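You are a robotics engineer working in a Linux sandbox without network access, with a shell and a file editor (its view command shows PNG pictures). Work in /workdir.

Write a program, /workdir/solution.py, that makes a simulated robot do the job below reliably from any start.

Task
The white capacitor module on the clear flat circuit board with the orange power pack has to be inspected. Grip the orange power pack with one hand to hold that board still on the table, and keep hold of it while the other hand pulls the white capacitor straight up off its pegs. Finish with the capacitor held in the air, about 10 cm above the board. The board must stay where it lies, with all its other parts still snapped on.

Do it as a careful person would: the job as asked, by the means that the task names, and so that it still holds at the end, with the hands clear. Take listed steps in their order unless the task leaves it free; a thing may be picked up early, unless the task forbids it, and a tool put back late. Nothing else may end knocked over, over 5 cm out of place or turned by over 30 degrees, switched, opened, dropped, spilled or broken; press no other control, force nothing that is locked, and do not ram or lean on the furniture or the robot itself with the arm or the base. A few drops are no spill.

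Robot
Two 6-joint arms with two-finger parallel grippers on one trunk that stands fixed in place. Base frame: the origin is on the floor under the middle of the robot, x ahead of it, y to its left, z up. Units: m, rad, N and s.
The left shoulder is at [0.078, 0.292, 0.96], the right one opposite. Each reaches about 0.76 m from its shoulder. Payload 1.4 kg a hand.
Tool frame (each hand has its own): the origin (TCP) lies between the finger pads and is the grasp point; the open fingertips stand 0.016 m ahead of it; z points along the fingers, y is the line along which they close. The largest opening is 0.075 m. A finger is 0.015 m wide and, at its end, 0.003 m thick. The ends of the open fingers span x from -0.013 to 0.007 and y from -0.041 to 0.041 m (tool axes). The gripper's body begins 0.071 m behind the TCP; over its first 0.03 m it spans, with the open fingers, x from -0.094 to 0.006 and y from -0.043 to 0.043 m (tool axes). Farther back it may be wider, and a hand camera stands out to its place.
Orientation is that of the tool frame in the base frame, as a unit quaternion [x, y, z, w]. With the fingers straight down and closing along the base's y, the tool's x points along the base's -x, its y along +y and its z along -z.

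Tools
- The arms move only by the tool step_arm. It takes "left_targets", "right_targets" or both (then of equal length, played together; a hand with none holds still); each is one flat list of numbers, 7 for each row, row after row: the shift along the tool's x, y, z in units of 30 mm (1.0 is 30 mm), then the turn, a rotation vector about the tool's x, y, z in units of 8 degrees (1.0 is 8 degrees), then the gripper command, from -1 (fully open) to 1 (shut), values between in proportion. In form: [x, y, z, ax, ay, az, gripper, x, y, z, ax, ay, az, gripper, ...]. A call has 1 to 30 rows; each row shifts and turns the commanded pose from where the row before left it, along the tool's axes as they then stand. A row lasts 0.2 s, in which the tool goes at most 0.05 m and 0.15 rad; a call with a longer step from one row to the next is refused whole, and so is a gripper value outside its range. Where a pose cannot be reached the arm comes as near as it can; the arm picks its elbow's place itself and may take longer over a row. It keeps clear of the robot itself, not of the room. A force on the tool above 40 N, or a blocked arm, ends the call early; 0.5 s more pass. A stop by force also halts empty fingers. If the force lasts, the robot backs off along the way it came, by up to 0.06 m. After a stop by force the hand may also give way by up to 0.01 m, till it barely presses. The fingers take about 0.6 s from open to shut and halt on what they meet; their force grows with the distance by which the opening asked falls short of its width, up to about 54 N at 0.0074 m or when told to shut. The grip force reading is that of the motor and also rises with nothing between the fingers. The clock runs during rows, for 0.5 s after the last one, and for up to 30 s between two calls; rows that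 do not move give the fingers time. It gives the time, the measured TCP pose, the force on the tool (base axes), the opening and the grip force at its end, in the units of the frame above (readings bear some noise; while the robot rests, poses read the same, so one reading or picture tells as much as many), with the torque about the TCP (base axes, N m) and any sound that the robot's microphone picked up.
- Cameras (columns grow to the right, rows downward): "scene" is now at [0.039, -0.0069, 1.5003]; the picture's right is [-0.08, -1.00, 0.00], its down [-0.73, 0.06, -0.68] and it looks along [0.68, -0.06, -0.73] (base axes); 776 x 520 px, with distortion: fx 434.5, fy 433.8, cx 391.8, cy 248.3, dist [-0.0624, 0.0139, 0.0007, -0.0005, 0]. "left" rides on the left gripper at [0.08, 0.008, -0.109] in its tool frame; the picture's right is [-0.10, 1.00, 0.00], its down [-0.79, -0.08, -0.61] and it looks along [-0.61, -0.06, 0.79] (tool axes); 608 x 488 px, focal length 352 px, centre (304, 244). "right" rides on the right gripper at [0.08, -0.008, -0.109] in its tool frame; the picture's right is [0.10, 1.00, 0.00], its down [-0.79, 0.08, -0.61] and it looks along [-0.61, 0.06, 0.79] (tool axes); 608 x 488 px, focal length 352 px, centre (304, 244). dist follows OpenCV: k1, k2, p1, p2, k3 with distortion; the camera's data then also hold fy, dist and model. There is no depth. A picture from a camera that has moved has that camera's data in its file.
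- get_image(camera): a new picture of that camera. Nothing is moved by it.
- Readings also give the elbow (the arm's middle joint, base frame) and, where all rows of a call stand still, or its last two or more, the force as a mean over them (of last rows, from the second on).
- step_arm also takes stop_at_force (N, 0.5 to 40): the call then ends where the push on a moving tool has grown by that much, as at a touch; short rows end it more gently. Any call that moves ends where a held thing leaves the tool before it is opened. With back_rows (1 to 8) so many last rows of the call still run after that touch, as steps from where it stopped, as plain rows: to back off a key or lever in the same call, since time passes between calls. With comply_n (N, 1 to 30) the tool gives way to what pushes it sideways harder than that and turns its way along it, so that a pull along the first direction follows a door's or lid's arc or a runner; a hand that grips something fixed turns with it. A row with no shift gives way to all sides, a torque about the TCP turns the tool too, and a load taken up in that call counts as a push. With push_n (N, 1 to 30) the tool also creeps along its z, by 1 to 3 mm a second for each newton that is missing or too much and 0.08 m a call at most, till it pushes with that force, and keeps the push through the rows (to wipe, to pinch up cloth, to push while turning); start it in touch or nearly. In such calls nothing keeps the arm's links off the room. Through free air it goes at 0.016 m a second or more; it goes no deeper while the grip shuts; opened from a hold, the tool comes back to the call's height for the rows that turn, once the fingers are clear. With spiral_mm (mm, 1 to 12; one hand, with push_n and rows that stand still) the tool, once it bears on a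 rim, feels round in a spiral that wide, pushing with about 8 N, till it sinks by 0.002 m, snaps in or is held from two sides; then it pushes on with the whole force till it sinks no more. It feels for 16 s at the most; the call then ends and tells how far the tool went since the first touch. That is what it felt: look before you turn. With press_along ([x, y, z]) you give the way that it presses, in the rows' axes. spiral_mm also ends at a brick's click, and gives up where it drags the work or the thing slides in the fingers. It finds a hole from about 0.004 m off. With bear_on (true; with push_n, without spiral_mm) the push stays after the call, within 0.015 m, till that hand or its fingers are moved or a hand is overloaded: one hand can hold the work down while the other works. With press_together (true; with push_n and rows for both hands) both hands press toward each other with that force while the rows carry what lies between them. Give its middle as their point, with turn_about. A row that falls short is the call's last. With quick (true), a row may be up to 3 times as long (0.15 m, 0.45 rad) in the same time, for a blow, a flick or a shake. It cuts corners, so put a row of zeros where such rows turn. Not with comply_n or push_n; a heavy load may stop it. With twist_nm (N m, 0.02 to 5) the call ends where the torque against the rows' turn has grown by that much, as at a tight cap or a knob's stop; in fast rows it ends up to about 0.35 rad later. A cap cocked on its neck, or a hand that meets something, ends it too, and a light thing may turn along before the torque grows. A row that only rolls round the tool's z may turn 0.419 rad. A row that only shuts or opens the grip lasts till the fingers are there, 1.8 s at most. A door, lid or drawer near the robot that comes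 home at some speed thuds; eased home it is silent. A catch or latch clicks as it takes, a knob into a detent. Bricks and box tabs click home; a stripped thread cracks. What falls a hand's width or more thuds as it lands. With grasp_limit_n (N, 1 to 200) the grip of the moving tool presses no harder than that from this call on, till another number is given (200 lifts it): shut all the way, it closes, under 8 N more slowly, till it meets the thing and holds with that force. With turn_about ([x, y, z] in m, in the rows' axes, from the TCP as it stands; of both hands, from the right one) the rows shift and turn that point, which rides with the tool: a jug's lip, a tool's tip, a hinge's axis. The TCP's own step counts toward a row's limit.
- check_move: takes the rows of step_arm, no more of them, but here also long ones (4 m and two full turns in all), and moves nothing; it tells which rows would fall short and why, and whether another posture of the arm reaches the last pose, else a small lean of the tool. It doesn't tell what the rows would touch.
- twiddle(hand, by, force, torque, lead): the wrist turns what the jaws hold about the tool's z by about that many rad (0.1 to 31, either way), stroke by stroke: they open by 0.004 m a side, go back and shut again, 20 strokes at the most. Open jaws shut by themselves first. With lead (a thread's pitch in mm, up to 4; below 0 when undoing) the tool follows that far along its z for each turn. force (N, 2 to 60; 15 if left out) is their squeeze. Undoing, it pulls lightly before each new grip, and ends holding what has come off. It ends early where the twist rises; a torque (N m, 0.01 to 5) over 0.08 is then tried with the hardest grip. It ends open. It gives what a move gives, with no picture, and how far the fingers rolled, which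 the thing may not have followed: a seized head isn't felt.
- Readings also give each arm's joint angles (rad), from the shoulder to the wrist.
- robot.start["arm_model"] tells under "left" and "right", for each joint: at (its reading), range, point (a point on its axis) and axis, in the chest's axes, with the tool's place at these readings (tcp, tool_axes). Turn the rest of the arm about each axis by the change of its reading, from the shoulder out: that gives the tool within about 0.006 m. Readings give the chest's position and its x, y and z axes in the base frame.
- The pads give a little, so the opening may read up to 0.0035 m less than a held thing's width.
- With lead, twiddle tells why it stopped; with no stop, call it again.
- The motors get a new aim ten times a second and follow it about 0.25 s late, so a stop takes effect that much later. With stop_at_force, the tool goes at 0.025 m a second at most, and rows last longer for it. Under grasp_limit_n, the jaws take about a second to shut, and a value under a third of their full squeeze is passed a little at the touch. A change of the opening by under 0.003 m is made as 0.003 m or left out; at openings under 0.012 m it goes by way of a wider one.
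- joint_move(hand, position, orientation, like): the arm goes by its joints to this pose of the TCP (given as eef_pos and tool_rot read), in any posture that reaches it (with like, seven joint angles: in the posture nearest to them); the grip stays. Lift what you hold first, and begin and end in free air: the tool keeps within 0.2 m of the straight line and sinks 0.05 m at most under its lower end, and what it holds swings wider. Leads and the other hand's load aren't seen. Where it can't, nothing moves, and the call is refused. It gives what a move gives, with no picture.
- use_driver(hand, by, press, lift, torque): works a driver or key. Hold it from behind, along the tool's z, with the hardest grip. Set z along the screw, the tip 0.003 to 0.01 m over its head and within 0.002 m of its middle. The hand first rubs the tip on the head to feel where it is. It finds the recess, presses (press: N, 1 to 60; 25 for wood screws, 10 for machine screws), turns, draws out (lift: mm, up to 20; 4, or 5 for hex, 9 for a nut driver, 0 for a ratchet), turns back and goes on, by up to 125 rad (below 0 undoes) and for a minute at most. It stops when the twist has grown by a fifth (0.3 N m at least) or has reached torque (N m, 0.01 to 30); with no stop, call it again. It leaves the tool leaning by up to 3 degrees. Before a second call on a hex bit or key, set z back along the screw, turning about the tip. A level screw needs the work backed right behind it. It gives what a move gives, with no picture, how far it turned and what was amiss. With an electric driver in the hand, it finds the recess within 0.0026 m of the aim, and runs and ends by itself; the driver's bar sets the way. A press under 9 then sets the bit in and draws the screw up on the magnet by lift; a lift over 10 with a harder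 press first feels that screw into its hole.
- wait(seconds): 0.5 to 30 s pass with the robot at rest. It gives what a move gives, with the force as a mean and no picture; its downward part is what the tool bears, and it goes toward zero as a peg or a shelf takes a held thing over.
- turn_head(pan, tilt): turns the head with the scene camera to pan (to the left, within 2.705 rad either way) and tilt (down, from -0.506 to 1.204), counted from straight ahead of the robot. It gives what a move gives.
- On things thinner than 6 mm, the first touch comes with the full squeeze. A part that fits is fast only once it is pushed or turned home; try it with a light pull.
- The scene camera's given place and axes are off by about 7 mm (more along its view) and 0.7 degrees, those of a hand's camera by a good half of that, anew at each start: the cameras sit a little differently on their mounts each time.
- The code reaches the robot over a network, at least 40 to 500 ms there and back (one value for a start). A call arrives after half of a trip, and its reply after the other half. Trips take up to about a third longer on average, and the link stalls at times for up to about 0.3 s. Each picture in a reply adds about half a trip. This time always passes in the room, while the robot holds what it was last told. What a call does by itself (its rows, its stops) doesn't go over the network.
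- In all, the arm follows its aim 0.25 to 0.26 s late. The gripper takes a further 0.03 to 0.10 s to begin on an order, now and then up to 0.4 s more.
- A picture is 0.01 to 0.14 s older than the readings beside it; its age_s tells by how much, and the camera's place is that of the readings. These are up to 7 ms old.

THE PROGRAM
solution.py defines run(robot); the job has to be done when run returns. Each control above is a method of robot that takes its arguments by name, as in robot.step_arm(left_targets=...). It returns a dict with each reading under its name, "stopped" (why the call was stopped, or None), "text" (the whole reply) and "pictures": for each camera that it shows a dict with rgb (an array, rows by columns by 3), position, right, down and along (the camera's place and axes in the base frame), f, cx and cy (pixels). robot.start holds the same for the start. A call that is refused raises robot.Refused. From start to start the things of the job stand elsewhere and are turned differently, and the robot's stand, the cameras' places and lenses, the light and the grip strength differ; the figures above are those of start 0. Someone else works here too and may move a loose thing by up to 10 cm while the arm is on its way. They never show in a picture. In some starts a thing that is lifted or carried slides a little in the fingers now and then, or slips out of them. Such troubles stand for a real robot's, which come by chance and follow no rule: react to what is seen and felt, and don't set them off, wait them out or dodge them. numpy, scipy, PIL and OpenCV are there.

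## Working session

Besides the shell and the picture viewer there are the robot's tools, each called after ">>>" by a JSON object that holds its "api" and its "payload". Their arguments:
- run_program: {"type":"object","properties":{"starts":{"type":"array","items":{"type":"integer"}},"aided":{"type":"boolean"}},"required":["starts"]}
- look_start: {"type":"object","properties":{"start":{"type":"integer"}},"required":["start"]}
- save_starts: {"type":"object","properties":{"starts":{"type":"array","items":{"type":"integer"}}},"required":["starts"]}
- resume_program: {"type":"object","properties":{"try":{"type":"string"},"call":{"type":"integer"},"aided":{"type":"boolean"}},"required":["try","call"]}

Start 0 reads:
clock: 0.0
left_eef_pos: [0.2795, 0.1842, 1.0313]
left_tool_rot: [0.001, 1.0, 0.001, 0.004]
left_force: [0.5, 0.4, -0.8]
left_moment: [-0.01, 0.02, -0.01]
left_finger_gap: 0.0749
left_gripper_force: 0.0
left_joint angles: [0.417, 0.072, 0.0, 1.545, 1.518, 1.576, 0.415]
left_elbow: [0.0961, 0.2839, 1.223]
right_eef_pos: [0.274, -0.4456, 0.9815]
right_tool_rot: [0.002, 1.0, -0.005, 0.001]
right_force: [0.6, -0.1, 0.0]
right_moment: [0.0, -0.02, 0.0]
right_finger_gap: 0.0749
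right_gripper_force: 0.0
right_joint angles: [-0.51, 0.086, 0.0, 1.73, 1.319, 1.58, -0.504]
right_elbow: [0.097, -0.3211, 1.2229]
chest position: [-0.0001, -0.0001, 0.9602]
chest axes: [[1.0, 0.0, 0.0], [0.0, 1.0, 0.0], [0.0, 0.0, 1.0]]
head pan, tilt: [-0.08, 0.82]
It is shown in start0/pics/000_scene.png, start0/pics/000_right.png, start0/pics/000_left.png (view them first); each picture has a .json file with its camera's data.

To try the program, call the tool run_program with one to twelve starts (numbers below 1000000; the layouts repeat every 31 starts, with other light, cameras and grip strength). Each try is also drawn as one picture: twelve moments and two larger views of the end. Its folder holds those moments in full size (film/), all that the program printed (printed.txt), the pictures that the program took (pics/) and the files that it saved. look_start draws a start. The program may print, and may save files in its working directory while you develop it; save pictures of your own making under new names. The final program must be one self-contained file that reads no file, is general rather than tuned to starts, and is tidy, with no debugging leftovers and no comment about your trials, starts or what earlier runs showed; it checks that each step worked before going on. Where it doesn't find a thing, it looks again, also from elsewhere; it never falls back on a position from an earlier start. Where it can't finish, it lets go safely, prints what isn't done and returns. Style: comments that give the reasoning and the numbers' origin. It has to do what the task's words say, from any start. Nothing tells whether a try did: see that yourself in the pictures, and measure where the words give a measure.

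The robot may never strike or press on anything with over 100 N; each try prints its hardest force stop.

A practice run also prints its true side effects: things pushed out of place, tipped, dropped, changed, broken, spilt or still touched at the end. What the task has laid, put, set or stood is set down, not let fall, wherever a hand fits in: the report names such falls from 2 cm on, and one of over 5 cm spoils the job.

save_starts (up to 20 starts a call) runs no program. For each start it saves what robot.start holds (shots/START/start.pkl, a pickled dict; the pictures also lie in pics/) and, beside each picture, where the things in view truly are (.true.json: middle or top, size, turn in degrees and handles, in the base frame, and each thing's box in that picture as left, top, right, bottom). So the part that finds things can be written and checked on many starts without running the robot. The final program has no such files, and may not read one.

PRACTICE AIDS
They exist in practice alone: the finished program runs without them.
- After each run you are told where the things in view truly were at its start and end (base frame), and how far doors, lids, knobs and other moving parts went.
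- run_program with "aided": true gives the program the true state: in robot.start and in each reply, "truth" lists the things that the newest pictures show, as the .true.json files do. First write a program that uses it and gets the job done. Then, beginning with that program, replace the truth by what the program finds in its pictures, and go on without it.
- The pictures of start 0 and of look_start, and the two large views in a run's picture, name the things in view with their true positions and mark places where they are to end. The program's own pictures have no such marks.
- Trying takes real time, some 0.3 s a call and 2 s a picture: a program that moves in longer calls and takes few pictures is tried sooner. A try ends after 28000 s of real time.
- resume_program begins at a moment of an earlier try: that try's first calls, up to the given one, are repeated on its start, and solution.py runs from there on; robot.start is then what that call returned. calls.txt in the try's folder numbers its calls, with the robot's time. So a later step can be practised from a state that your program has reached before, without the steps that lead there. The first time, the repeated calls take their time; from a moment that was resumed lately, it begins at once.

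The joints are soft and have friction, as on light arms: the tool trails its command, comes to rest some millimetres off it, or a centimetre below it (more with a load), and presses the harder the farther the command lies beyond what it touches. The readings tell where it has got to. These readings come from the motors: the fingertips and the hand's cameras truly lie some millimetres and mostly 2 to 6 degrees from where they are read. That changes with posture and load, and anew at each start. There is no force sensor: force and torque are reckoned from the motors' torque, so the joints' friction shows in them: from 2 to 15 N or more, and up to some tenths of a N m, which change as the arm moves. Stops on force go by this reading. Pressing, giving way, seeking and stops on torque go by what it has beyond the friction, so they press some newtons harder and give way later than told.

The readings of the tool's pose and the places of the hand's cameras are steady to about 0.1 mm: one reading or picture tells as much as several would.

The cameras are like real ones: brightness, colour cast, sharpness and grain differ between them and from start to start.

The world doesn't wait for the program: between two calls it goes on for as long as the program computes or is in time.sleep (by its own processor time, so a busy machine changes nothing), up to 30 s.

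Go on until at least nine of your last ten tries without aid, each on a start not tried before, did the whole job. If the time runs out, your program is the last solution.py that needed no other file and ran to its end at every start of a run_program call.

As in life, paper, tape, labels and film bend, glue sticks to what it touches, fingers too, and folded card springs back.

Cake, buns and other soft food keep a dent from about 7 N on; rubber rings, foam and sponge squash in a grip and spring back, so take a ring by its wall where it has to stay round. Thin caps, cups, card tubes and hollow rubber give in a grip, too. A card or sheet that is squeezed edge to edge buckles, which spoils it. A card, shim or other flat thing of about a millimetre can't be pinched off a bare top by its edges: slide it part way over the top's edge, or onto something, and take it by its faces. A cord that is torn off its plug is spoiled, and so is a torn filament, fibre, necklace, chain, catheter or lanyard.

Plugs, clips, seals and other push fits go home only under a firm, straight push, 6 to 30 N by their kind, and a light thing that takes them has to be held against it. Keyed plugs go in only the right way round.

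```bash
cd /workdir; ls -laR . | head -50; cat start0/pics/*.json; nproc; python3 -c "import cv2, numpy, scipy; print(cv2.__version__, numpy.__version__, scipy.__version__)"
```

```text
.:
total 16
drwxr-xr-x  4 agent agent 4096 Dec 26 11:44 .
drwxr-xr-x 22 root  root  4096 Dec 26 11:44 ..
drwxr-xr-x  2 agent agent 4096 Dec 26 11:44 pics
drwxr-xr-x  3 agent agent 4096 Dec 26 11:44 start0

./pics:
total 8
drwxr-xr-x 2 agent agent 4096 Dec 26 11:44 .
drwxr-xr-x 4 agent agent 4096 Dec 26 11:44 ..

./start0:
total 12
drwxr-xr-x 3 agent agent 4096 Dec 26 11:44 .
drwxr-xr-x 4 agent agent 4096 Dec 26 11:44 ..
drwxr-xr-x 2 agent agent 4096 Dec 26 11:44 pics

./start0/pics:
total 1308
drwxr-xr-x 2 agent agent   4096 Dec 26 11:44 .
drwxr-xr-x 3 agent agent   4096 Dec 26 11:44 ..
-rw-r--r-- 1 agent agent    199 Jan  1  1970 000_left.json
-rw-r--r-- 1 agent agent 381892 Jan  1  1970 000_left.png
-rw-r--r-- 1 agent agent    200 Jan  1  1970 000_right.json
-rw-r--r-- 1 agent agent 388106 Jan  1  1970 000_right.png
-rw-r--r-- 1 agent agent    277 Jan  1  1970 000_scene.json
-rw-r--r-- 1 agent agent 542880 Jan  1  1970 000_scene.png
{"position": [0.1986, 0.1919, 1.1399], "right": [0.0987, 0.9951, 0.0041], "down": [0.7825, -0.0802, 0.6174], "along": [0.6148, -0.0578, -0.7866], "f": 352.1, "cx": 304.0, "cy": 244.0, "age_s": 0.034}{"position": [0.1929, -0.4527, 1.0905], "right": [-0.0933, 0.9956, -0.0099], "down": [0.7863, 0.0798, 0.6126], "along": [0.6107, 0.0494, -0.7903], "f": 352.1, "cx": 304.0, "cy": 244.0, "age_s": 0.054}{"position": [0.039, -0.0069, 1.5003], "right": [-0.0808, -0.9967, 0.0], "down": [-0.7285, 0.059, -0.6825], "along": [0.6803, -0.0551, -0.7309], "f": 434.5, "cx": 391.8, "cy": 248.3, "fy": 433.8, "dist": [-0.0624, 0.0139, 0.0007, -0.0005, 0], "model": "radial", "age_s":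 0.029}2
4.12.0 2.3.5 1.16.1
```

View /workdir/start0/pics/000_scene.png

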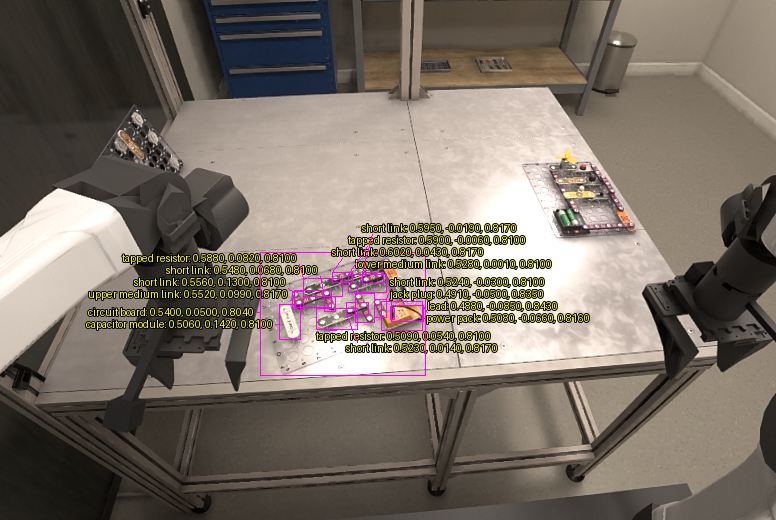

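View /workdir/start0/pics/000_right.png

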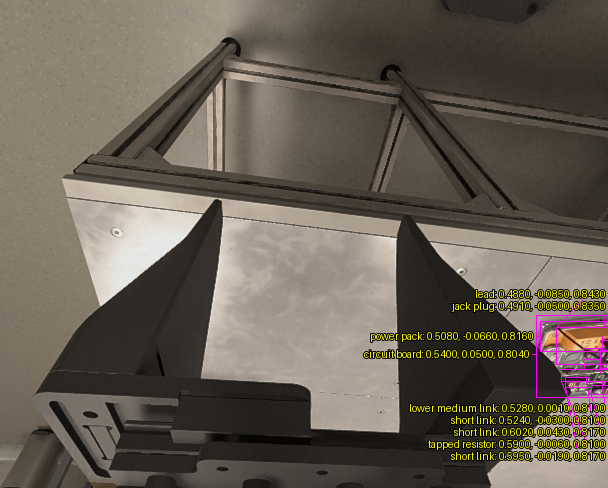

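View /workdir/start0/pics/000_left.png

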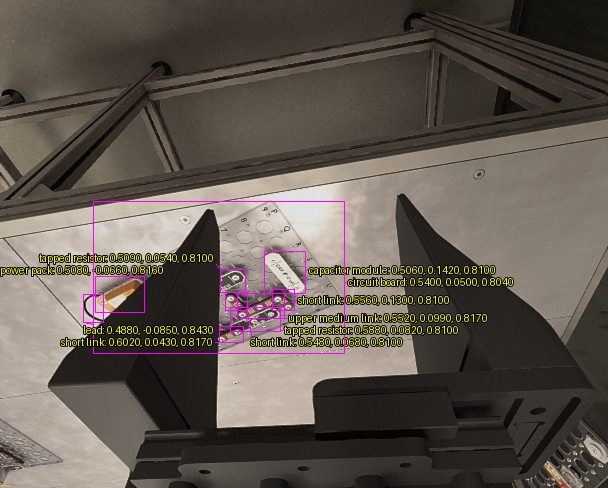

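>>> {"api": "save_starts", "payload": {"starts": [0,1,2,3,4,5,6,7,8,9,10,11,12,13,14,15,16,17,18,19]}}

```text
shots/0: start.pkl, pics/000_scene.true.json, pics/000_right.true.json, pics/000_left.true.json
shots/1: start.pkl, pics/000_scene.true.json, pics/000_right.true.json, pics/000_left.true.json
shots/2: start.pkl, pics/000_scene.true.json, pics/000_right.true.json, pics/000_left.true.json
shots/3: start.pkl, pics/000_scene.true.json, pics/000_right.true.json, pics/000_left.true.json
shots/4: start.pkl, pics/000_scene.true.json, pics/000_right.true.json, pics/000_left.true.json
shots/5: start.pkl, pics/000_scene.true.json, pics/000_right.true.json, pics/000_left.true.json
shots/6: start.pkl, pics/000_scene.true.json, pics/000_right.true.json, pics/000_left.true.json
shots/7: start.pkl, pics/000_scene.true.json, pics/000_right.true.json, pics/000_left.true.json
shots/8: start.pkl, pics/000_scene.true.json, pics/000_right.true.json, pics/000_left.true.json
shots/9: start.pkl, pics/000_scene.true.json, pics/000_right.true.json, pics/000_left.true.json
shots/10: start.pkl, pics/000_scene.true.json, pics/000_right.true.json, pics/000_left.true.json
shots/11: start.pkl, pics/000_scene.true.json, pics/000_right.true.json, pics/000_left.true.json
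shots/12: start.pkl, pics/000_scene.true.json, pics/000_right.true.json, pics/000_left.true.json
shots/13: start.pkl, pics/000_scene.true.json, pics/000_right.true.json, pics/000_left.true.json
shots/14: start.pkl, pics/000_scene.true.json, pics/000_right.true.json, pics/000_left.true.json
shots/15: start.pkl, pics/000_scene.true.json, pics/000_right.true.json, pics/000_left.true.json
shots/16: start.pkl, pics/000_scene.true.json, pics/000_right.true.json, pics/000_left.true.json
shots/17: start.pkl, pics/000_scene.true.json, pics/000_right.true.json, pics/000_left.true.json
shots/18: start.pkl, pics/000_scene.true.json, pics/000_right.true.json, pics/000_left.true.json
shots/19: start.pkl, pics/000_scene.true.json, pics/000_right.true.json, pics/000_left.true.json
```

>>> {"api": "save_starts", "payload": {"starts": [20,21,22,23,24,25,26,27,28,29,30]}}

```text
shots/20: start.pkl, pics/000_scene.true.json, pics/000_right.true.json, pics/000_left.true.json
shots/21: start.pkl, pics/000_scene.true.json, pics/000_right.true.json, pics/000_left.true.json
shots/22: start.pkl, pics/000_scene.true.json, pics/000_right.true.json, pics/000_left.true.json
shots/23: start.pkl, pics/000_scene.true.json, pics/000_right.true.json, pics/000_left.true.json
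shots/24: start.pkl, pics/000_scene.true.json, pics/000_right.true.json, pics/000_left.true.json
shots/25: start.pkl, pics/000_scene.true.json, pics/000_right.true.json, pics/000_left.true.json
shots/26: start.pkl, pics/000_scene.true.json, pics/000_right.true.json, pics/000_left.true.json
shots/27: start.pkl, pics/000_scene.true.json, pics/000_right.true.json, pics/000_left.true.json
shots/28: start.pkl, pics/000_scene.true.json, pics/000_right.true.json, pics/000_left.true.json
shots/29: start.pkl, pics/000_scene.true.json, pics/000_right.true.json, pics/000_left.true.json
shots/30: start.pkl, pics/000_scene.true.json, pics/000_right.true.json, pics/000_left.true.json
```

```bash
cd /workdir; ls shots/0 shots/0/pics; cat shots/0/pics/000_scene.true.json; python3 -c "
import pickle
s=pickle.load(open('shots/0/start.pkl','rb'))
for k,v in s.items():
    if k=='pictures':
        for c,p in v.items(): print(c,{a:(b if a!='rgb' else b.shape) for a,b in p.items()})
    else: print(k,repr(v))
"
```

```text
shots/0:
pics
start.pkl

shots/0/pics:
000_left.json
000_left.png
000_left.true.json
000_right.json
000_right.png
000_right.true.json
000_scene.json
000_scene.png
000_scene.true.json
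{"time_s": 0.0, "things": [{"name": "power pack", "centre": [0.508, -0.066, 0.816], "size": [0.047, 0.077, 0.023], "yaw": 20.0, "tilt": 0, "foot_top_z": [0.805, 0.827], "box": [381, 301, 422, 330]}, {"name": "capacitor module", "centre": [0.506, 0.142, 0.81], "size": [0.078, 0.022, 0.011], "yaw": 20.0, "tilt": 0, "foot_top_z": [0.805, 0.816], "box": [279, 304, 300, 339]}, {"name": "tapped resistor", "centre": [0.509, 0.054, 0.81], "size": [0.022, 0.078, 0.01], "yaw": 20.0, "tilt": 0, "foot_top_z": [0.805, 0.815], "box": [316, 308, 357, 329]}, {"name": "upper medium link", "centre": [0.552, 0.099, 0.817], "size": [0.013, 0.07, 0.01], "yaw": 20.0, "tilt": 0, "foot_top_z": [0.812, 0.822], "box": [294, 290, 331, 307]}, {"name": "short link", "centre": [0.556, 0.13, 0.81], "size": [0.042, 0.013, 0.01], "yaw": 20.0, "tilt": 0, "foot_top_z": [0.805, 0.815], "box": [292, 291, 303, 309]}, {"name": "short link", "centre": [0.523, 0.014, 0.817], "size": [0.013, 0.042, 0.01], "yaw": 20.0, "tilt": 0, "foot_top_z": [0.812, 0.822], "box": [346, 302, 368, 314]}, {"name": "short link", "centre": [0.548, 0.068, 0.81], "size": [0.042, 0.013, 0.01], "yaw": 20.0, "tilt": 0, "foot_top_z": [0.805, 0.815], "box": [324, 296, 335, 311]}, {"name": "circuit board", "centre": [0.54, 0.05, 0.804], "size": [0.195, 0.279, 0.007], "yaw": 20.0, "tilt": 0, "foot_top_z": [0.8, 0.807], "box": [260, 252, 425, 375]}, {"name": "jack plug", "centre": [0.491, -0.05, 0.835], "size": [0.008, 0.008, 0.038], "yaw": 20.0, "tilt": 0, "foot_top_z": [0.816, 0.854], "box": [390, 308, 394, 319]}, {"name": "lower medium link", "centre": [0.528, 0.001, 0.81], "size": [0.07, 0.013, 0.01], "yaw": 20.0, "tilt": 0, "foot_top_z": [0.805, 0.815], "box": [355, 293, 374, 322]}, {"name": "lead", "centre": [0.488, -0.085, 0.843], "corners":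 [[0.491, -0.05, 0.854], [0.491, -0.05, 0.854], [0.486, -0.106, 0.825], [0.496, -0.099, 0.809]], "top_z": 0.863, "box": [391, 305, 423, 321]}, {"name": "tapped resistor", "centre": [0.588, 0.082, 0.81], "size": [0.022, 0.078, 0.01], "yaw": 20.0, "tilt": 0, "foot_top_z": [0.805, 0.815], "box": [303, 278, 342, 296]}, {"name": "short link", "centre": [0.524, -0.03, 0.81], "size": [0.042, 0.013, 0.01], "yaw": 20.0, "tilt": 0, "foot_top_z": [0.805, 0.815], "box": [374, 299, 386, 317]}, {"name": "short link", "centre": [0.602, 0.043, 0.817], "size": [0.013, 0.042, 0.01], "yaw": 20.0, "tilt": 0, "foot_top_z": [0.812, 0.822], "box": [332, 272, 352, 282]}, {"name": "tapped resistor", "centre": [0.59, -0.006, 0.81], "size": [0.022, 0.078, 0.01], "yaw": 20.0, "tilt": 0, "foot_top_z": [0.805, 0.815], "box": [348, 274, 386, 292]}, {"name": "short link", "centre": [0.595, -0.019, 0.817], "size": [0.013, 0.042, 0.01], "yaw": 20.0, "tilt": 0, "foot_top_z": [0.812, 0.822], "box": [362, 272, 383, 283]}]}stopped None
text 'clock: 0.0\nleft_eef_pos: [0.2795, 0.1842, 1.0313]\nleft_tool_rot: [0.001, 1.0, 0.001, 0.004]\nleft_force: [0.5, 0.4, -0.8]\nleft_moment: [-0.01, 0.02, -0.01]\nleft_finger_gap: 0.0749\nleft_gripper_force: 0.0\nleft_joint angles: [0.417, 0.072, 0.0, 1.545, 1.518, 1.576, 0.415]\nleft_elbow: [0.0961, 0.2839, 1.223]\nright_eef_pos: [0.274, -0.4456, 0.9815]\nright_tool_rot: [0.002, 1.0, -0.005, 0.001]\nright_force: [0.6, -0.1, 0.0]\nright_moment: [0.0, -0.02, 0.0]\nright_finger_gap: 0.0749\nright_gripper_force: 0.0\nright_joint angles: [-0.51, 0.086, 0.0, 1.73, 1.319, 1.58, -0.504]\nright_elbow: [0.097, -0.3211, 1.2229]\nchest position: [-0.0001, -0.0001, 0.9602]\nchest axes: [[1.0, 0.0, 0.0], [0.0, 1.0, 0.0], [0.0, 0.0, 1.0]]\nhead pan, tilt: [-0.08, 0.82]'
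clock 0.0
left_eef_pos [0.2795, 0.1842, 1.0313]
left_tool_rot [0.001, 1.0, 0.001, 0.004]
left_force [0.5, 0.4, -0.8]
left_moment [-0.01, 0.02, -0.01]
left_finger_gap 0.0749
left_gripper_force 0.0
left_joint angles [0.417, 0.072, 0.0, 1.545, 1.518, 1.576, 0.415]
left_elbow [0.0961, 0.2839, 1.223]
right_eef_pos [0.274, -0.4456, 0.9815]
right_tool_rot [0.002, 1.0, -0.005, 0.001]
right_force [0.6, -0.1, 0.0]
right_moment [0.0, -0.02, 0.0]
right_finger_gap 0.0749
right_gripper_force 0.0
right_joint angles [-0.51, 0.086, 0.0, 1.73, 1.319, 1.58, -0.504]
right_elbow [0.097, -0.3211, 1.2229]
chest position [-0.0001, -0.0001, 0.9602]
chest axes [[1.0, 0.0, 0.0], [0.0, 1.0, 0.0], [0.0, 0.0, 1.0]]
head pan, tilt [-0.08, 0.82]
scene {'position': array([ 0.039 , -0.0069,  1.5003]), 'right': array([-0.0808, -0.9967,  0.    ]), 'down': array([-0.7285,  0.059 , -0.6825]), 'along': array([ 0.6803, -0.0551, -0.7309]), 'f': 434.5, 'cx': 391.8, 'cy': 248.3, 'fy': 433.8, 'dist': array([-0.0624,  0.0139,  0.0007, -0.0005,  0.    ]), 'model': 'radial', 'age_s': 0.029, 'rgb': (520, 776, 3)}
right {'position': array([ 0.1929, -0.4527,  1.0905]), 'right': array([-0.0933,  0.9956, -0.0099]), 'down': array([0.7863, 0.0798, 0.6126]), 'along': array([ 0.6107,  0.0494, -0.7903]), 'f': 352.1, 'cx': 304.0, 'cy': 244.0, 'age_s': 0.054, 'rgb': (488, 608, 3)}
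left {'position': array([0.1986, 0.1919, 1.1399]), 'right': array([0.0987, 0.9951, 0.0041]), 'down': array([ 0.7825, -0.0802,  0.6174]), 'along': array([ 0.6148, -0.0578, -0.7866]), 'f': 352.1, 'cx': 304.0, 'cy': 244.0, 'age_s': 0.034, 'rgb': (488, 608, 3)}
arm_model {'left': {'at': [0.41731, 0.07226, 0.0, 1.54514, 1.51913, 1.57568, 0.41591], 'range': [[-2.58309, 3.01942], [-1.53589, 2.05949], [0.0, 0.0], [0.03491, 3.05433], [-1.53589, 1.53589], [0.03491, 3.10669], [-2.05949, 2.05949]], 'point': [[0.06, 0.3, -0.0409], [0.0783, 0.2919, 0.0], [0.0783, 0.2919, 0.0], [0.0957, 0.2841, 0.2633], [0.322, 0.1838, 0.3118], [0.3585, 0.1677, 0.238], [0.3226, 0.1838, 0.2025]], 'axis': [[0.0, 0.0, -1.0], [0.4052, 0.9142, 0.0], [0.0, 0.0, 0.0], [0.4052, 0.9142, 0.0], [0.4052, 0.9142, 0.0], [0.9142, -0.4052, 0.005], [-0.0065, -0.0025, 1.0]], 'slides': [False, False, False, False, False, False, False], 'tcp': [0.2794, 0.1842, 0.0712], 'tool_axes': [[-1.0, 0.0014, -0.0065], [0.0013, 1.0, 0.0025], [0.0065, 0.0025, -1.0]]}, 'right': {'at': [-0.50946, 0.08587, 0.0, 1.72962, 1.31999, 1.57952, -0.5051], 'range': [[-2.58309, 3.01942], [-1.53589, 2.05949], [0.0, 0.0], [0.03491, 3.05433], [-1.53589, 1.53589], [0.03491, 3.10669], [-2.05949, 2.05949]], 'point': [[0.06, -0.3, -0.0409], [0.0775, -0.3097, 0.0], [0.0775, -0.3097, 0.0], [0.0972, -0.3208, 0.263], [0.3175, -0.4438, 0.2619], [0.3523, -0.4633, 0.1881], [0.3179, -0.4444, 0.1526]], 'axis': [[0.0, 0.0, 1.0], [0.4877, 0.873, 0.0], [0.0, 0.0, 0.0], [0.4877, 0.873, 0.0], [0.4877, 0.873, 0.0], [-0.873, 0.4877, -0.0061], [0.001, -0.0106, -0.9999]], 'slides': [False, False, False, False, False, False, False], 'tcp': [0.274, -0.4456, 0.0215], 'tool_axes': [[-1.0, 0.0043, -0.0011], [0.0043, 0.9999, -0.0106], [0.001, -0.0106, -0.9999]]}}
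```

View /workdir/shots/0/pics/000_scene.png

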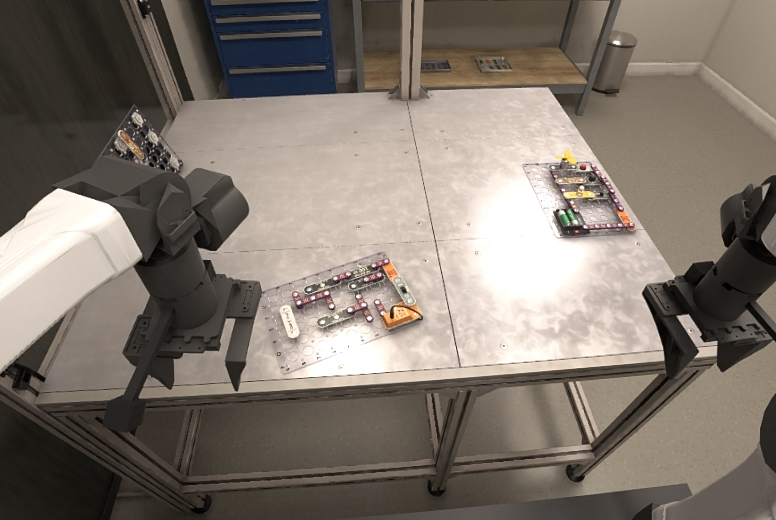

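```bash
cd /workdir; cat > tools_overview.py <<'E'
import json,pickle,numpy as np,cv2
ims=[];crops=[]
for s in range(31):
    t=json.load(open(f'shots/{s}/pics/000_scene.true.json'))['things']
    d={x['name']:x for x in t}
    st=pickle.load(open(f'shots/{s}/start.pkl','rb'))
    g=lambda n:(d[n]['centre'],d[n]['yaw'],d[n]['size']) if n in d else None
    print(s,'B',g('circuit board')[:2],'P',g('power pack'),'C',g('capacitor module'),len(t))
    print('     ',st['left_eef_pos'],st['right_eef_pos'],st['head pan, tilt'],st['pictures']['scene']['position'], st['chest position'])
    im=st['pictures']['scene']['rgb'][...,::-1].copy()
    cv2.putText(im,str(s),(10,40),0,1.5,(0,255,255),3)
    ims.append(cv2.resize(im,(388,260),interpolation=cv2.INTER_AREA))
ims.append(ims[0]*0)
cv2.imwrite('ov1.png',np.vstack([np.hstack(ims[i*4:i*4+4]) for i in range(4)]))
cv2.imwrite('ov2.png',np.vstack([np.hstack(ims[i*4:i*4+4]) for i in range(4,8)]))
E
python3 tools_overview.py
```

```text
0 B ([0.54, 0.05, 0.804], 20.0) P ([0.508, -0.066, 0.816], 20.0, [0.047, 0.077, 0.023]) C ([0.506, 0.142, 0.81], 20.0, [0.078, 0.022, 0.011]) 16
      [0.2795, 0.1842, 1.0313] [0.274, -0.4456, 0.9815] [-0.08, 0.82] [ 0.039  -0.0069  1.5003] [-0.0001, -0.0001, 0.9602]
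1 B ([0.54, 0.1, 0.804], 20.0) P ([0.508, -0.016, 0.816], 20.0, [0.047, 0.077, 0.023]) C ([0.506, 0.192, 0.81], 20.0, [0.078, 0.022, 0.011]) 16
      [0.2847, 0.1756, 1.0269] [0.2861, -0.4243, 1.009] [-0.257, 0.974] [ 0.0274 -0.0193  1.4879] [0.0001, 0.0002, 0.9601]
2 B ([0.54, 0.05, 0.804], 20.0) P ([0.508, -0.066, 0.816], 20.0, [0.047, 0.077, 0.023]) C ([0.506, 0.142, 0.81], 20.0, [0.078, 0.022, 0.011]) 16
      [0.2839, 0.1745, 1.0138] [0.2737, -0.4455, 0.9806] [0.003, 0.988] [2.9000e-02 3.0000e-04 1.4868e+00] [0.0001, 0.0, 0.9601]
3 B ([0.54, 0.05, 0.804], 20.0) P ([0.508, -0.066, 0.816], 20.0, [0.047, 0.077, 0.023]) C ([0.506, 0.142, 0.81], 20.0, [0.078, 0.022, 0.011]) 16
      [0.2864, 0.1696, 1.0096] [0.3067, -0.1294, 1.0115] [0.021, 0.969] [0.0301 0.0016 1.4882] [-0.0001, -0.0001, 0.96]
4 B ([0.54, 0.0, 0.804], 20.0) P ([0.508, -0.116, 0.816], 20.0, [0.047, 0.077, 0.023]) C ([0.506, 0.092, 0.81], 20.0, [0.078, 0.022, 0.011]) 16
      [0.3012, 0.143, 0.9857] [0.2595, -0.468, 0.983] [-0.188, 0.824] [ 0.0413 -0.0166  1.4958] [-0.0, -0.0002, 0.96]
5 B ([0.54, 0.1, 0.804], 20.0) P ([0.508, -0.016, 0.816], 20.0, [0.047, 0.077, 0.023]) C ([0.506, 0.192, 0.81], 20.0, [0.078, 0.022, 0.011]) 16
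      [0.3376, 0.2061, 0.9841] [0.288, -0.4258, 1.0167] [0.396, 1.061] [0.0183 0.0269 1.4815] [-0.0001, -0.0, 0.9599]
6 B ([0.54, 0.05, 0.804], 20.0) P ([0.508, -0.066, 0.816], 20.0, [0.047, 0.077, 0.023]) C ([0.506, 0.142, 0.81], 20.0, [0.078, 0.022, 0.011]) 16
      [0.3022, 0.1392, 0.984] [0.2491, -0.1087, 1.0218] [0.157, 0.895] [0.0338 0.0127 1.4939] [0.0, -0.0, 0.96]
7 B ([0.59, 0.05, 0.804], 20.0) P ([0.558, -0.066, 0.816], 20.0, [0.047, 0.077, 0.023]) C ([0.556, 0.142, 0.81], 20.0, [0.078, 0.022, 0.011]) 16
      [0.2523, 0.1021, 1.0098] [0.2724, -0.4467, 0.9801] [0.241, 0.972] [0.0278 0.0182 1.488 ] [0.0002, 0.0001, 0.9599]
8 B ([0.54, 0.05, 0.804], 20.0) P ([0.508, -0.066, 0.816], 20.0, [0.047, 0.077, 0.023]) C ([0.506, 0.142, 0.81], 20.0, [0.078, 0.022, 0.011]) 16
      [0.2795, 0.184, 1.0337] [0.2741, -0.4457, 0.9818] [0.089, 0.991] [0.0284 0.0067 1.4865] [0.0001, 0.0001, 0.9599]
9 B ([0.54, 0.1, 0.804], 20.0) P ([0.508, -0.016, 0.816], 20.0, [0.047, 0.077, 0.023]) C ([0.506, 0.192, 0.81], 20.0, [0.078, 0.022, 0.011]) 16
      [0.3174, 0.2332, 0.9836] [0.2878, -0.4254, 0.9817] [-0.019, 0.998] [ 2.8200e-02 -1.4000e-03  1.4861e+00] [-0.0, 0.0, 0.9598]
10 B ([0.54, 0.05, 0.804], 20.0) P ([0.508, -0.066, 0.816], 20.0, [0.047, 0.077, 0.023]) C ([0.506, 0.142, 0.81], 20.0, [0.078, 0.022, 0.011]) 16
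      [0.2942, 0.1559, 0.9838] [0.272, -0.4448, 0.9822] [-0.154, 0.852] [ 0.0365 -0.0128  1.4976] [0.0001, 0.0001, 0.96]
11 B ([0.54, 0.1, 0.804], 20.0) P ([0.508, -0.016, 0.816], 20.0, [0.047, 0.077, 0.023]) C ([0.506, 0.192, 0.81], 20.0, [0.078, 0.022, 0.011]) 16
      [0.3183, 0.2339, 0.9833] [0.288, -0.4255, 0.9806] [0.428, 0.867] [0.0291 0.0343 1.4964] [0.0001, -0.0001, 0.96]
12 B ([0.54, 0.0, 0.804], 20.0) P ([0.508, -0.116, 0.816], 20.0, [0.047, 0.077, 0.023]) C ([0.506, 0.092, 0.81], 20.0, [0.078, 0.022, 0.011]) 16
      [0.3031, 0.1413, 0.9838] [0.2599, -0.468, 0.9858] [-0.145, 0.803] [ 0.0393 -0.0124  1.5016] [-0.0003, -0.0, 0.9601]
13 B ([0.54, 0.0, 0.804], 20.0) P ([0.508, -0.116, 0.816], 20.0, [0.047, 0.077, 0.023]) C ([0.506, 0.092, 0.81], 20.0, [0.078, 0.022, 0.011]) 16
      [0.3084, 0.1274, 0.9841] [0.2582, -0.4651, 1.0257] [-0.086, 1.054] [ 0.024 -0.006  1.482] [-0.0001, 0.0, 0.9599]
14 B ([0.54, 0.0, 0.804], 20.0) P ([0.508, -0.116, 0.816], 20.0, [0.047, 0.077, 0.023]) C ([0.506, 0.092, 0.81], 20.0, [0.078, 0.022, 0.011]) 16
      [0.3134, 0.1127, 0.9849] [0.258, -0.4662, 0.9818] [0.002, 1.03] [2.6000e-02 1.0000e-04 1.4837e+00] [-0.0001, 0.0001, 0.96]
15 B ([0.54, 0.0, 0.804], 20.0) P ([0.508, -0.116, 0.816], 20.0, [0.047, 0.077, 0.023]) C ([0.506, 0.092, 0.81], 20.0, [0.078, 0.022, 0.011]) 16
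      [0.2603, 0.0789, 0.9848] [0.2606, -0.4673, 0.9825] [-0.014, 0.85] [ 3.7600e-02 -1.2000e-03  1.4978e+00] [-0.0001, -0.0, 0.9599]
16 B ([0.54, 0.05, 0.804], 20.0) P ([0.508, -0.066, 0.816], 20.0, [0.047, 0.077, 0.023]) C ([0.506, 0.142, 0.81], 20.0, [0.078, 0.022, 0.011]) 16
      [0.3367, 0.2051, 0.984] [0.272, -0.4445, 0.9809] [0.108, 0.869] [0.036  0.0089 1.4962] [0.0001, -0.0001, 0.9598]
17 B ([0.54, 0.05, 0.804], 20.0) P ([0.508, -0.066, 0.816], 20.0, [0.047, 0.077, 0.023]) C ([0.506, 0.142, 0.81], 20.0, [0.078, 0.022, 0.011]) 16
      [0.3305, 0.2176, 0.9837] [0.2721, -0.4446, 0.9784] [0.421, 1.183] [0.009  0.0245 1.4736] [0.0001, -0.0001, 0.9598]
18 B ([0.54, 0.05, 0.804], 20.0) P ([0.508, -0.066, 0.816], 20.0, [0.047, 0.077, 0.023]) C ([0.506, 0.142, 0.81], 20.0, [0.078, 0.022, 0.011]) 16
      [0.3018, 0.1396, 0.9841] [0.2734, -0.4458, 0.9804] [0.339, 1.002] [0.0238 0.0245 1.4857] [0.0001, -0.0002, 0.9602]
19 B ([0.54, 0.1, 0.804], 20.0) P ([0.508, -0.016, 0.816], 20.0, [0.047, 0.077, 0.023]) C ([0.506, 0.192, 0.81], 20.0, [0.078, 0.022, 0.011]) 16
      [0.3381, 0.2049, 0.9839] [0.2648, -0.0681, 0.9845] [-0.246, 0.775] [ 0.0394 -0.0214  1.5038] [0.0002, 0.0, 0.96]
20 B ([0.59, 0.1, 0.804], 20.0) P ([0.558, -0.016, 0.816], 20.0, [0.047, 0.077, 0.023]) C ([0.556, 0.192, 0.81], 20.0, [0.078, 0.022, 0.011]) 16
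      [0.3372, 0.205, 0.9839] [0.2605, -0.0825, 0.9834] [0.188, 0.92] [0.032  0.0149 1.492 ] [-0.0001, -0.0001, 0.9599]
21 B ([0.59, 0.05, 0.804], 20.0) P ([0.558, -0.066, 0.816], 20.0, [0.047, 0.077, 0.023]) C ([0.556, 0.142, 0.81], 20.0, [0.078, 0.022, 0.011]) 16
      [0.3094, 0.1219, 0.9847] [0.2725, -0.4469, 0.9805] [-0.279, 0.929] [ 0.0298 -0.0216  1.4913] [0.0001, 0.0, 0.9599]
22 B ([0.59, 0.05, 0.804], 20.0) P ([0.558, -0.066, 0.816], 20.0, [0.047, 0.077, 0.023]) C ([0.556, 0.142, 0.81], 20.0, [0.078, 0.022, 0.011]) 16
      [0.2985, 0.1458, 1.0228] [0.2729, -0.4474, 1.0311] [-0.061, 1.031] [ 0.0257 -0.0045  1.4837] [0.0, 0.0001, 0.96]
23 B ([0.54, 0.05, 0.804], 20.0) P ([0.508, -0.066, 0.816], 20.0, [0.047, 0.077, 0.023]) C ([0.506, 0.142, 0.81], 20.0, [0.078, 0.022, 0.011]) 16
      [0.2938, 0.1569, 1.0283] [0.3108, -0.1184, 0.9842] [-0.239, 1.016] [ 0.025  -0.0172  1.4848] [-0.0, 0.0, 0.9601]
24 B ([0.54, 0.05, 0.804], 20.0) P ([0.508, -0.066, 0.816], 20.0, [0.047, 0.077, 0.023]) C ([0.506, 0.142, 0.81], 20.0, [0.078, 0.022, 0.011]) 16
      [0.3345, 0.2069, 0.9839] [0.3079, -0.1263, 0.984] [-0.346, 1.072] [ 0.0188 -0.0234  1.4807] [0.0001, -0.0, 0.9601]
25 B ([0.54, 0.0, 0.804], 20.0) P ([0.508, -0.116, 0.816], 20.0, [0.047, 0.077, 0.023]) C ([0.506, 0.092, 0.81], 20.0, [0.078, 0.022, 0.011]) 16
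      [0.3065, 0.1288, 0.9845] [0.26, -0.4676, 0.9824] [0.119, 0.84] [0.0376 0.0099 1.4987] [0.0001, -0.0, 0.9599]
26 B ([0.59, 0.05, 0.804], 20.0) P ([0.558, -0.066, 0.816], 20.0, [0.047, 0.077, 0.023]) C ([0.556, 0.142, 0.81], 20.0, [0.078, 0.022, 0.011]) 16
      [0.2496, 0.1082, 1.017] [0.3083, -0.13, 0.9843] [-0.052, 0.7] [ 0.0451 -0.0048  1.5108] [-0.0, -0.0001, 0.96]
27 B ([0.54, 0.1, 0.804], 20.0) P ([0.508, -0.016, 0.816], 20.0, [0.047, 0.077, 0.023]) C ([0.506, 0.192, 0.81], 20.0, [0.078, 0.022, 0.011]) 16
      [0.3116, 0.2435, 0.9835] [0.2856, -0.4229, 0.9828] [-0.141, 0.922] [ 0.0325 -0.0113  1.4919] [-0.0, -0.0002, 0.9602]
28 B ([0.54, 0.05, 0.804], 20.0) P ([0.508, -0.066, 0.816], 20.0, [0.047, 0.077, 0.023]) C ([0.506, 0.142, 0.81], 20.0, [0.078, 0.022, 0.011]) 16
      [0.2911, 0.1643, 0.9843] [0.2753, -0.4481, 0.9813] [-0.105, 1.131] [ 0.018  -0.0067  1.4768] [-0.0001, -0.0001, 0.96]
29 B ([0.54, 0.05, 0.804], 20.0) P ([0.508, -0.066, 0.816], 20.0, [0.047, 0.077, 0.023]) C ([0.506, 0.142, 0.81], 20.0, [0.078, 0.022, 0.011]) 16
      [0.3388, 0.2029, 0.9841] [0.3097, -0.125, 0.9842] [-0.068, 1.054] [ 0.0241 -0.0047  1.482 ] [-0.0, 0.0001, 0.9598]
30 B ([0.54, 0.0, 0.804], 20.0) P ([0.508, -0.116, 0.816], 20.0, [0.047, 0.077, 0.023]) C ([0.506, 0.092, 0.81], 20.0, [0.078, 0.022, 0.011]) 16
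      [0.2594, 0.0785, 0.9839] [0.2593, -0.4682, 0.9823] [-0.133, 1.112] [ 0.0193 -0.0087  1.4781] [0.0002, 0.0, 0.9598]
```

View /workdir/ov1.png

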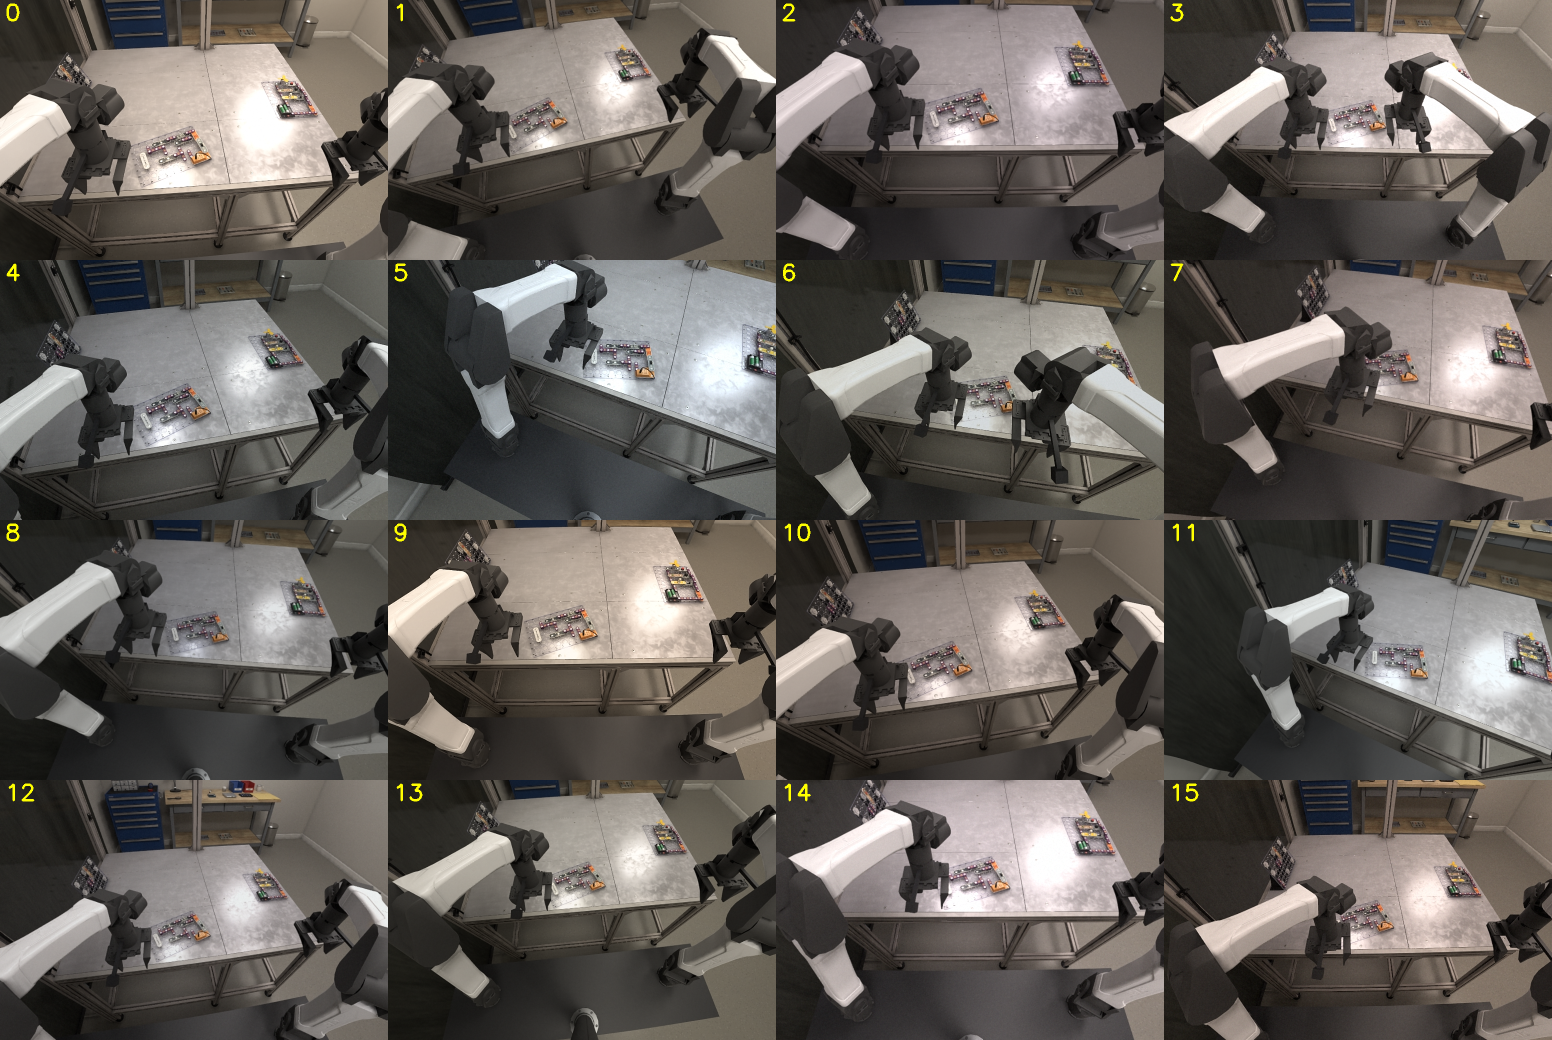

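View /workdir/ov2.png

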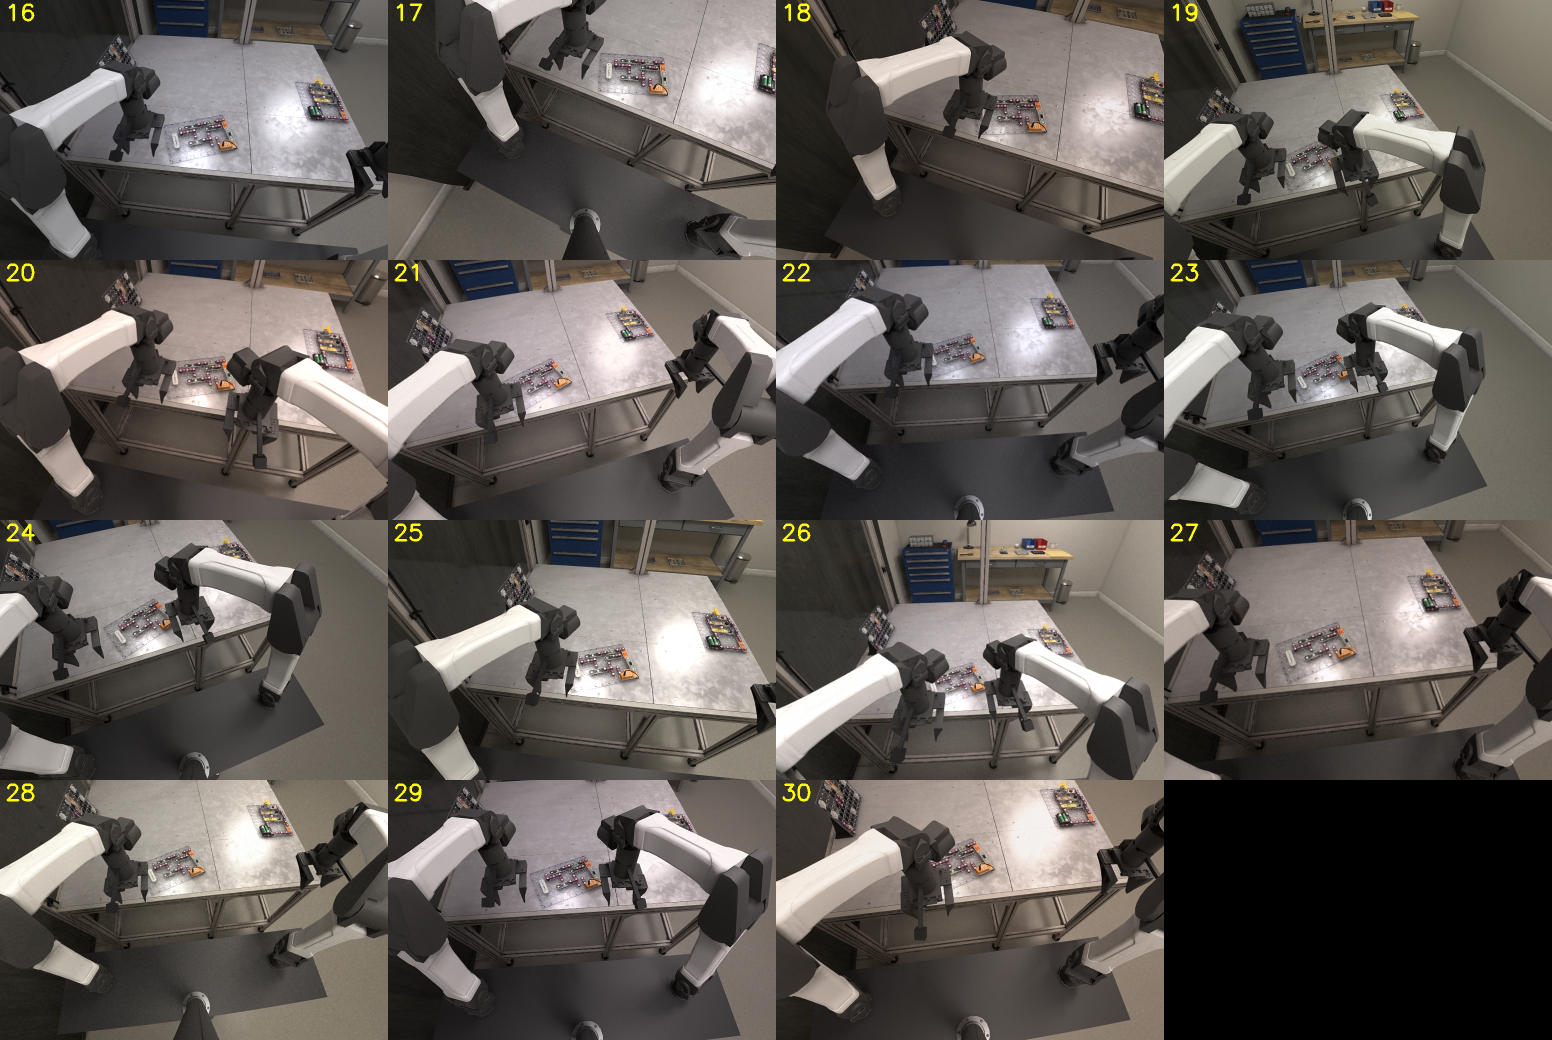

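```bash
cd /workdir; mkdir -p dev; cat > dev/base.py <<'E'
import numpy as np, cv2, pickle, json
from scipy.spatial.transform import Rotation as Rot
np.set_printoptions(precision=4, suppress=True, linewidth=200)
def down(yaw, pitch=0, roll=0):
    return (Rot.from_euler('z', yaw, degrees=True)*Rot.from_quat([0,1,0,0])*Rot.from_euler('y', pitch, degrees=True)*Rot.from_euler('x', roll, degrees=True)).as_matrix()
class Bot:
    def __init__(s, robot):
        s.r=robot; s.last=robot.start; s.log=[robot.start]
        s.cmd={h:s.pose(h) for h in('left','right')}
        s.grip={'left':-1,'right':-1}
    def pose(s,h): return np.array(s.last[h+'_eef_pos']), Rot.from_quat(s.last[h+'_tool_rot']).as_matrix()
    def call(s,name,**k):
        r=getattr(s.r,name)(**k); s.log.append(r)
        if 'left_eef_pos' in r: s.last=r
        return r
    def rows(s,h,p,R,n):
        p0,R0=s.cmd[h]; rv=Rot.from_matrix(R0.T@R).as_rotvec()/n; out=[]; Rc=R0
        for i in range(n):
            out+=list(Rc.T@(p-p0)/n/0.03)+list(np.degrees(rv)/8)+[s.grip[h]]
            Rc=Rc@Rot.from_rotvec(rv).as_matrix()
        return [float(x) for x in out]
    def go(s,step=0.03,hold=0,**t):
        kw={k:t.pop(k) for k in list(t) if k not in('left','right')}
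        n=1
        for h,(p,R) in t.items():
            p0,R0=s.cmd[h]
            n=max(n,int(np.ceil(np.linalg.norm(p-p0)/step)),int(np.ceil(Rot.from_matrix(R0.T@R).magnitude()/0.12)))
        a={h+'_targets':s.rows(h,np.array(p),R,n)+([0]*6+[s.grip[h]])*hold for h,(p,R) in t.items()}
        r=s.call('step_arm',**a,**kw)
        for h,(p,R) in t.items():
            s.cmd[h]=(np.array(p),R); pm,Rm=s.pose(h)
            print(len(s.log)-1,h,'cmd',np.array(p),'err mm',(pm-p)*1e3,'rot',np.degrees(Rot.from_matrix(Rm@R.T).as_rotvec()),'F',r[h+'_force'],'gap',r[h+'_finger_gap'],r[h+'_gripper_force'],'q',r[h+'_joint angles'],r['stopped'],list(r['pictures']),'t',r['clock'])
        return r
    def save(s): pickle.dump(s.log,open('log.pkl','wb'))
E
cat dev/base.py > solution.py; cat >> solution.py <<'E'
def run(robot):
    b=Bot(robot)
    T={t['name']:t for t in robot.start['truth']} if isinstance(robot.start['truth'],list) else print(robot.start['truth'])
    P=np.array(T['power pack']['centre']);C=np.array(T['capacitor module']['centre'])
    try:
        r=b.go(left=(b.cmd['left'][0],b.cmd['left'][1])); print(r['text']); print(r.keys())
        b.go(left=(C+[-0.04,0,0.14],down(20,-15)))
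        for i in range(2): b.go(left=b.cmd['left'])
        r=b.call('get_image',camera='left'); print(r['text'],r.keys())
        b.go(left=(C+[0,0,0.07],down(20,-15)))
        b.call('get_image',camera='left')
        b.go(left=(C+[0,0,0.04],down(20,-15)))
        b.call('get_image',camera='left')
        b.go(left=(C+[-0.1,0.1,0.17],down(20,-15)))
        b.go(right=(P+[-0.04,0,0.15],down(20,-15)))
        b.call('get_image',camera='right')
        b.go(right=(P+[0,0,0.09],down(20,-15)))
        b.call('get_image',camera='right')
        b.go(right=(P+[0,0,0.09],down(-70,0,0)))
        b.call('get_image',camera='right')
        b.call('get_image',camera='scene')
        b.go(right=(P+[-0.05,0,0.1],down(20,-15)))
        b.go(right=(P+[0,0,0.09],down(110,0,0)))
        b.call('get_image',camera='right')
        b.call('get_image',camera='scene')
    finally: b.save()
E
```

```text
(no output)
```

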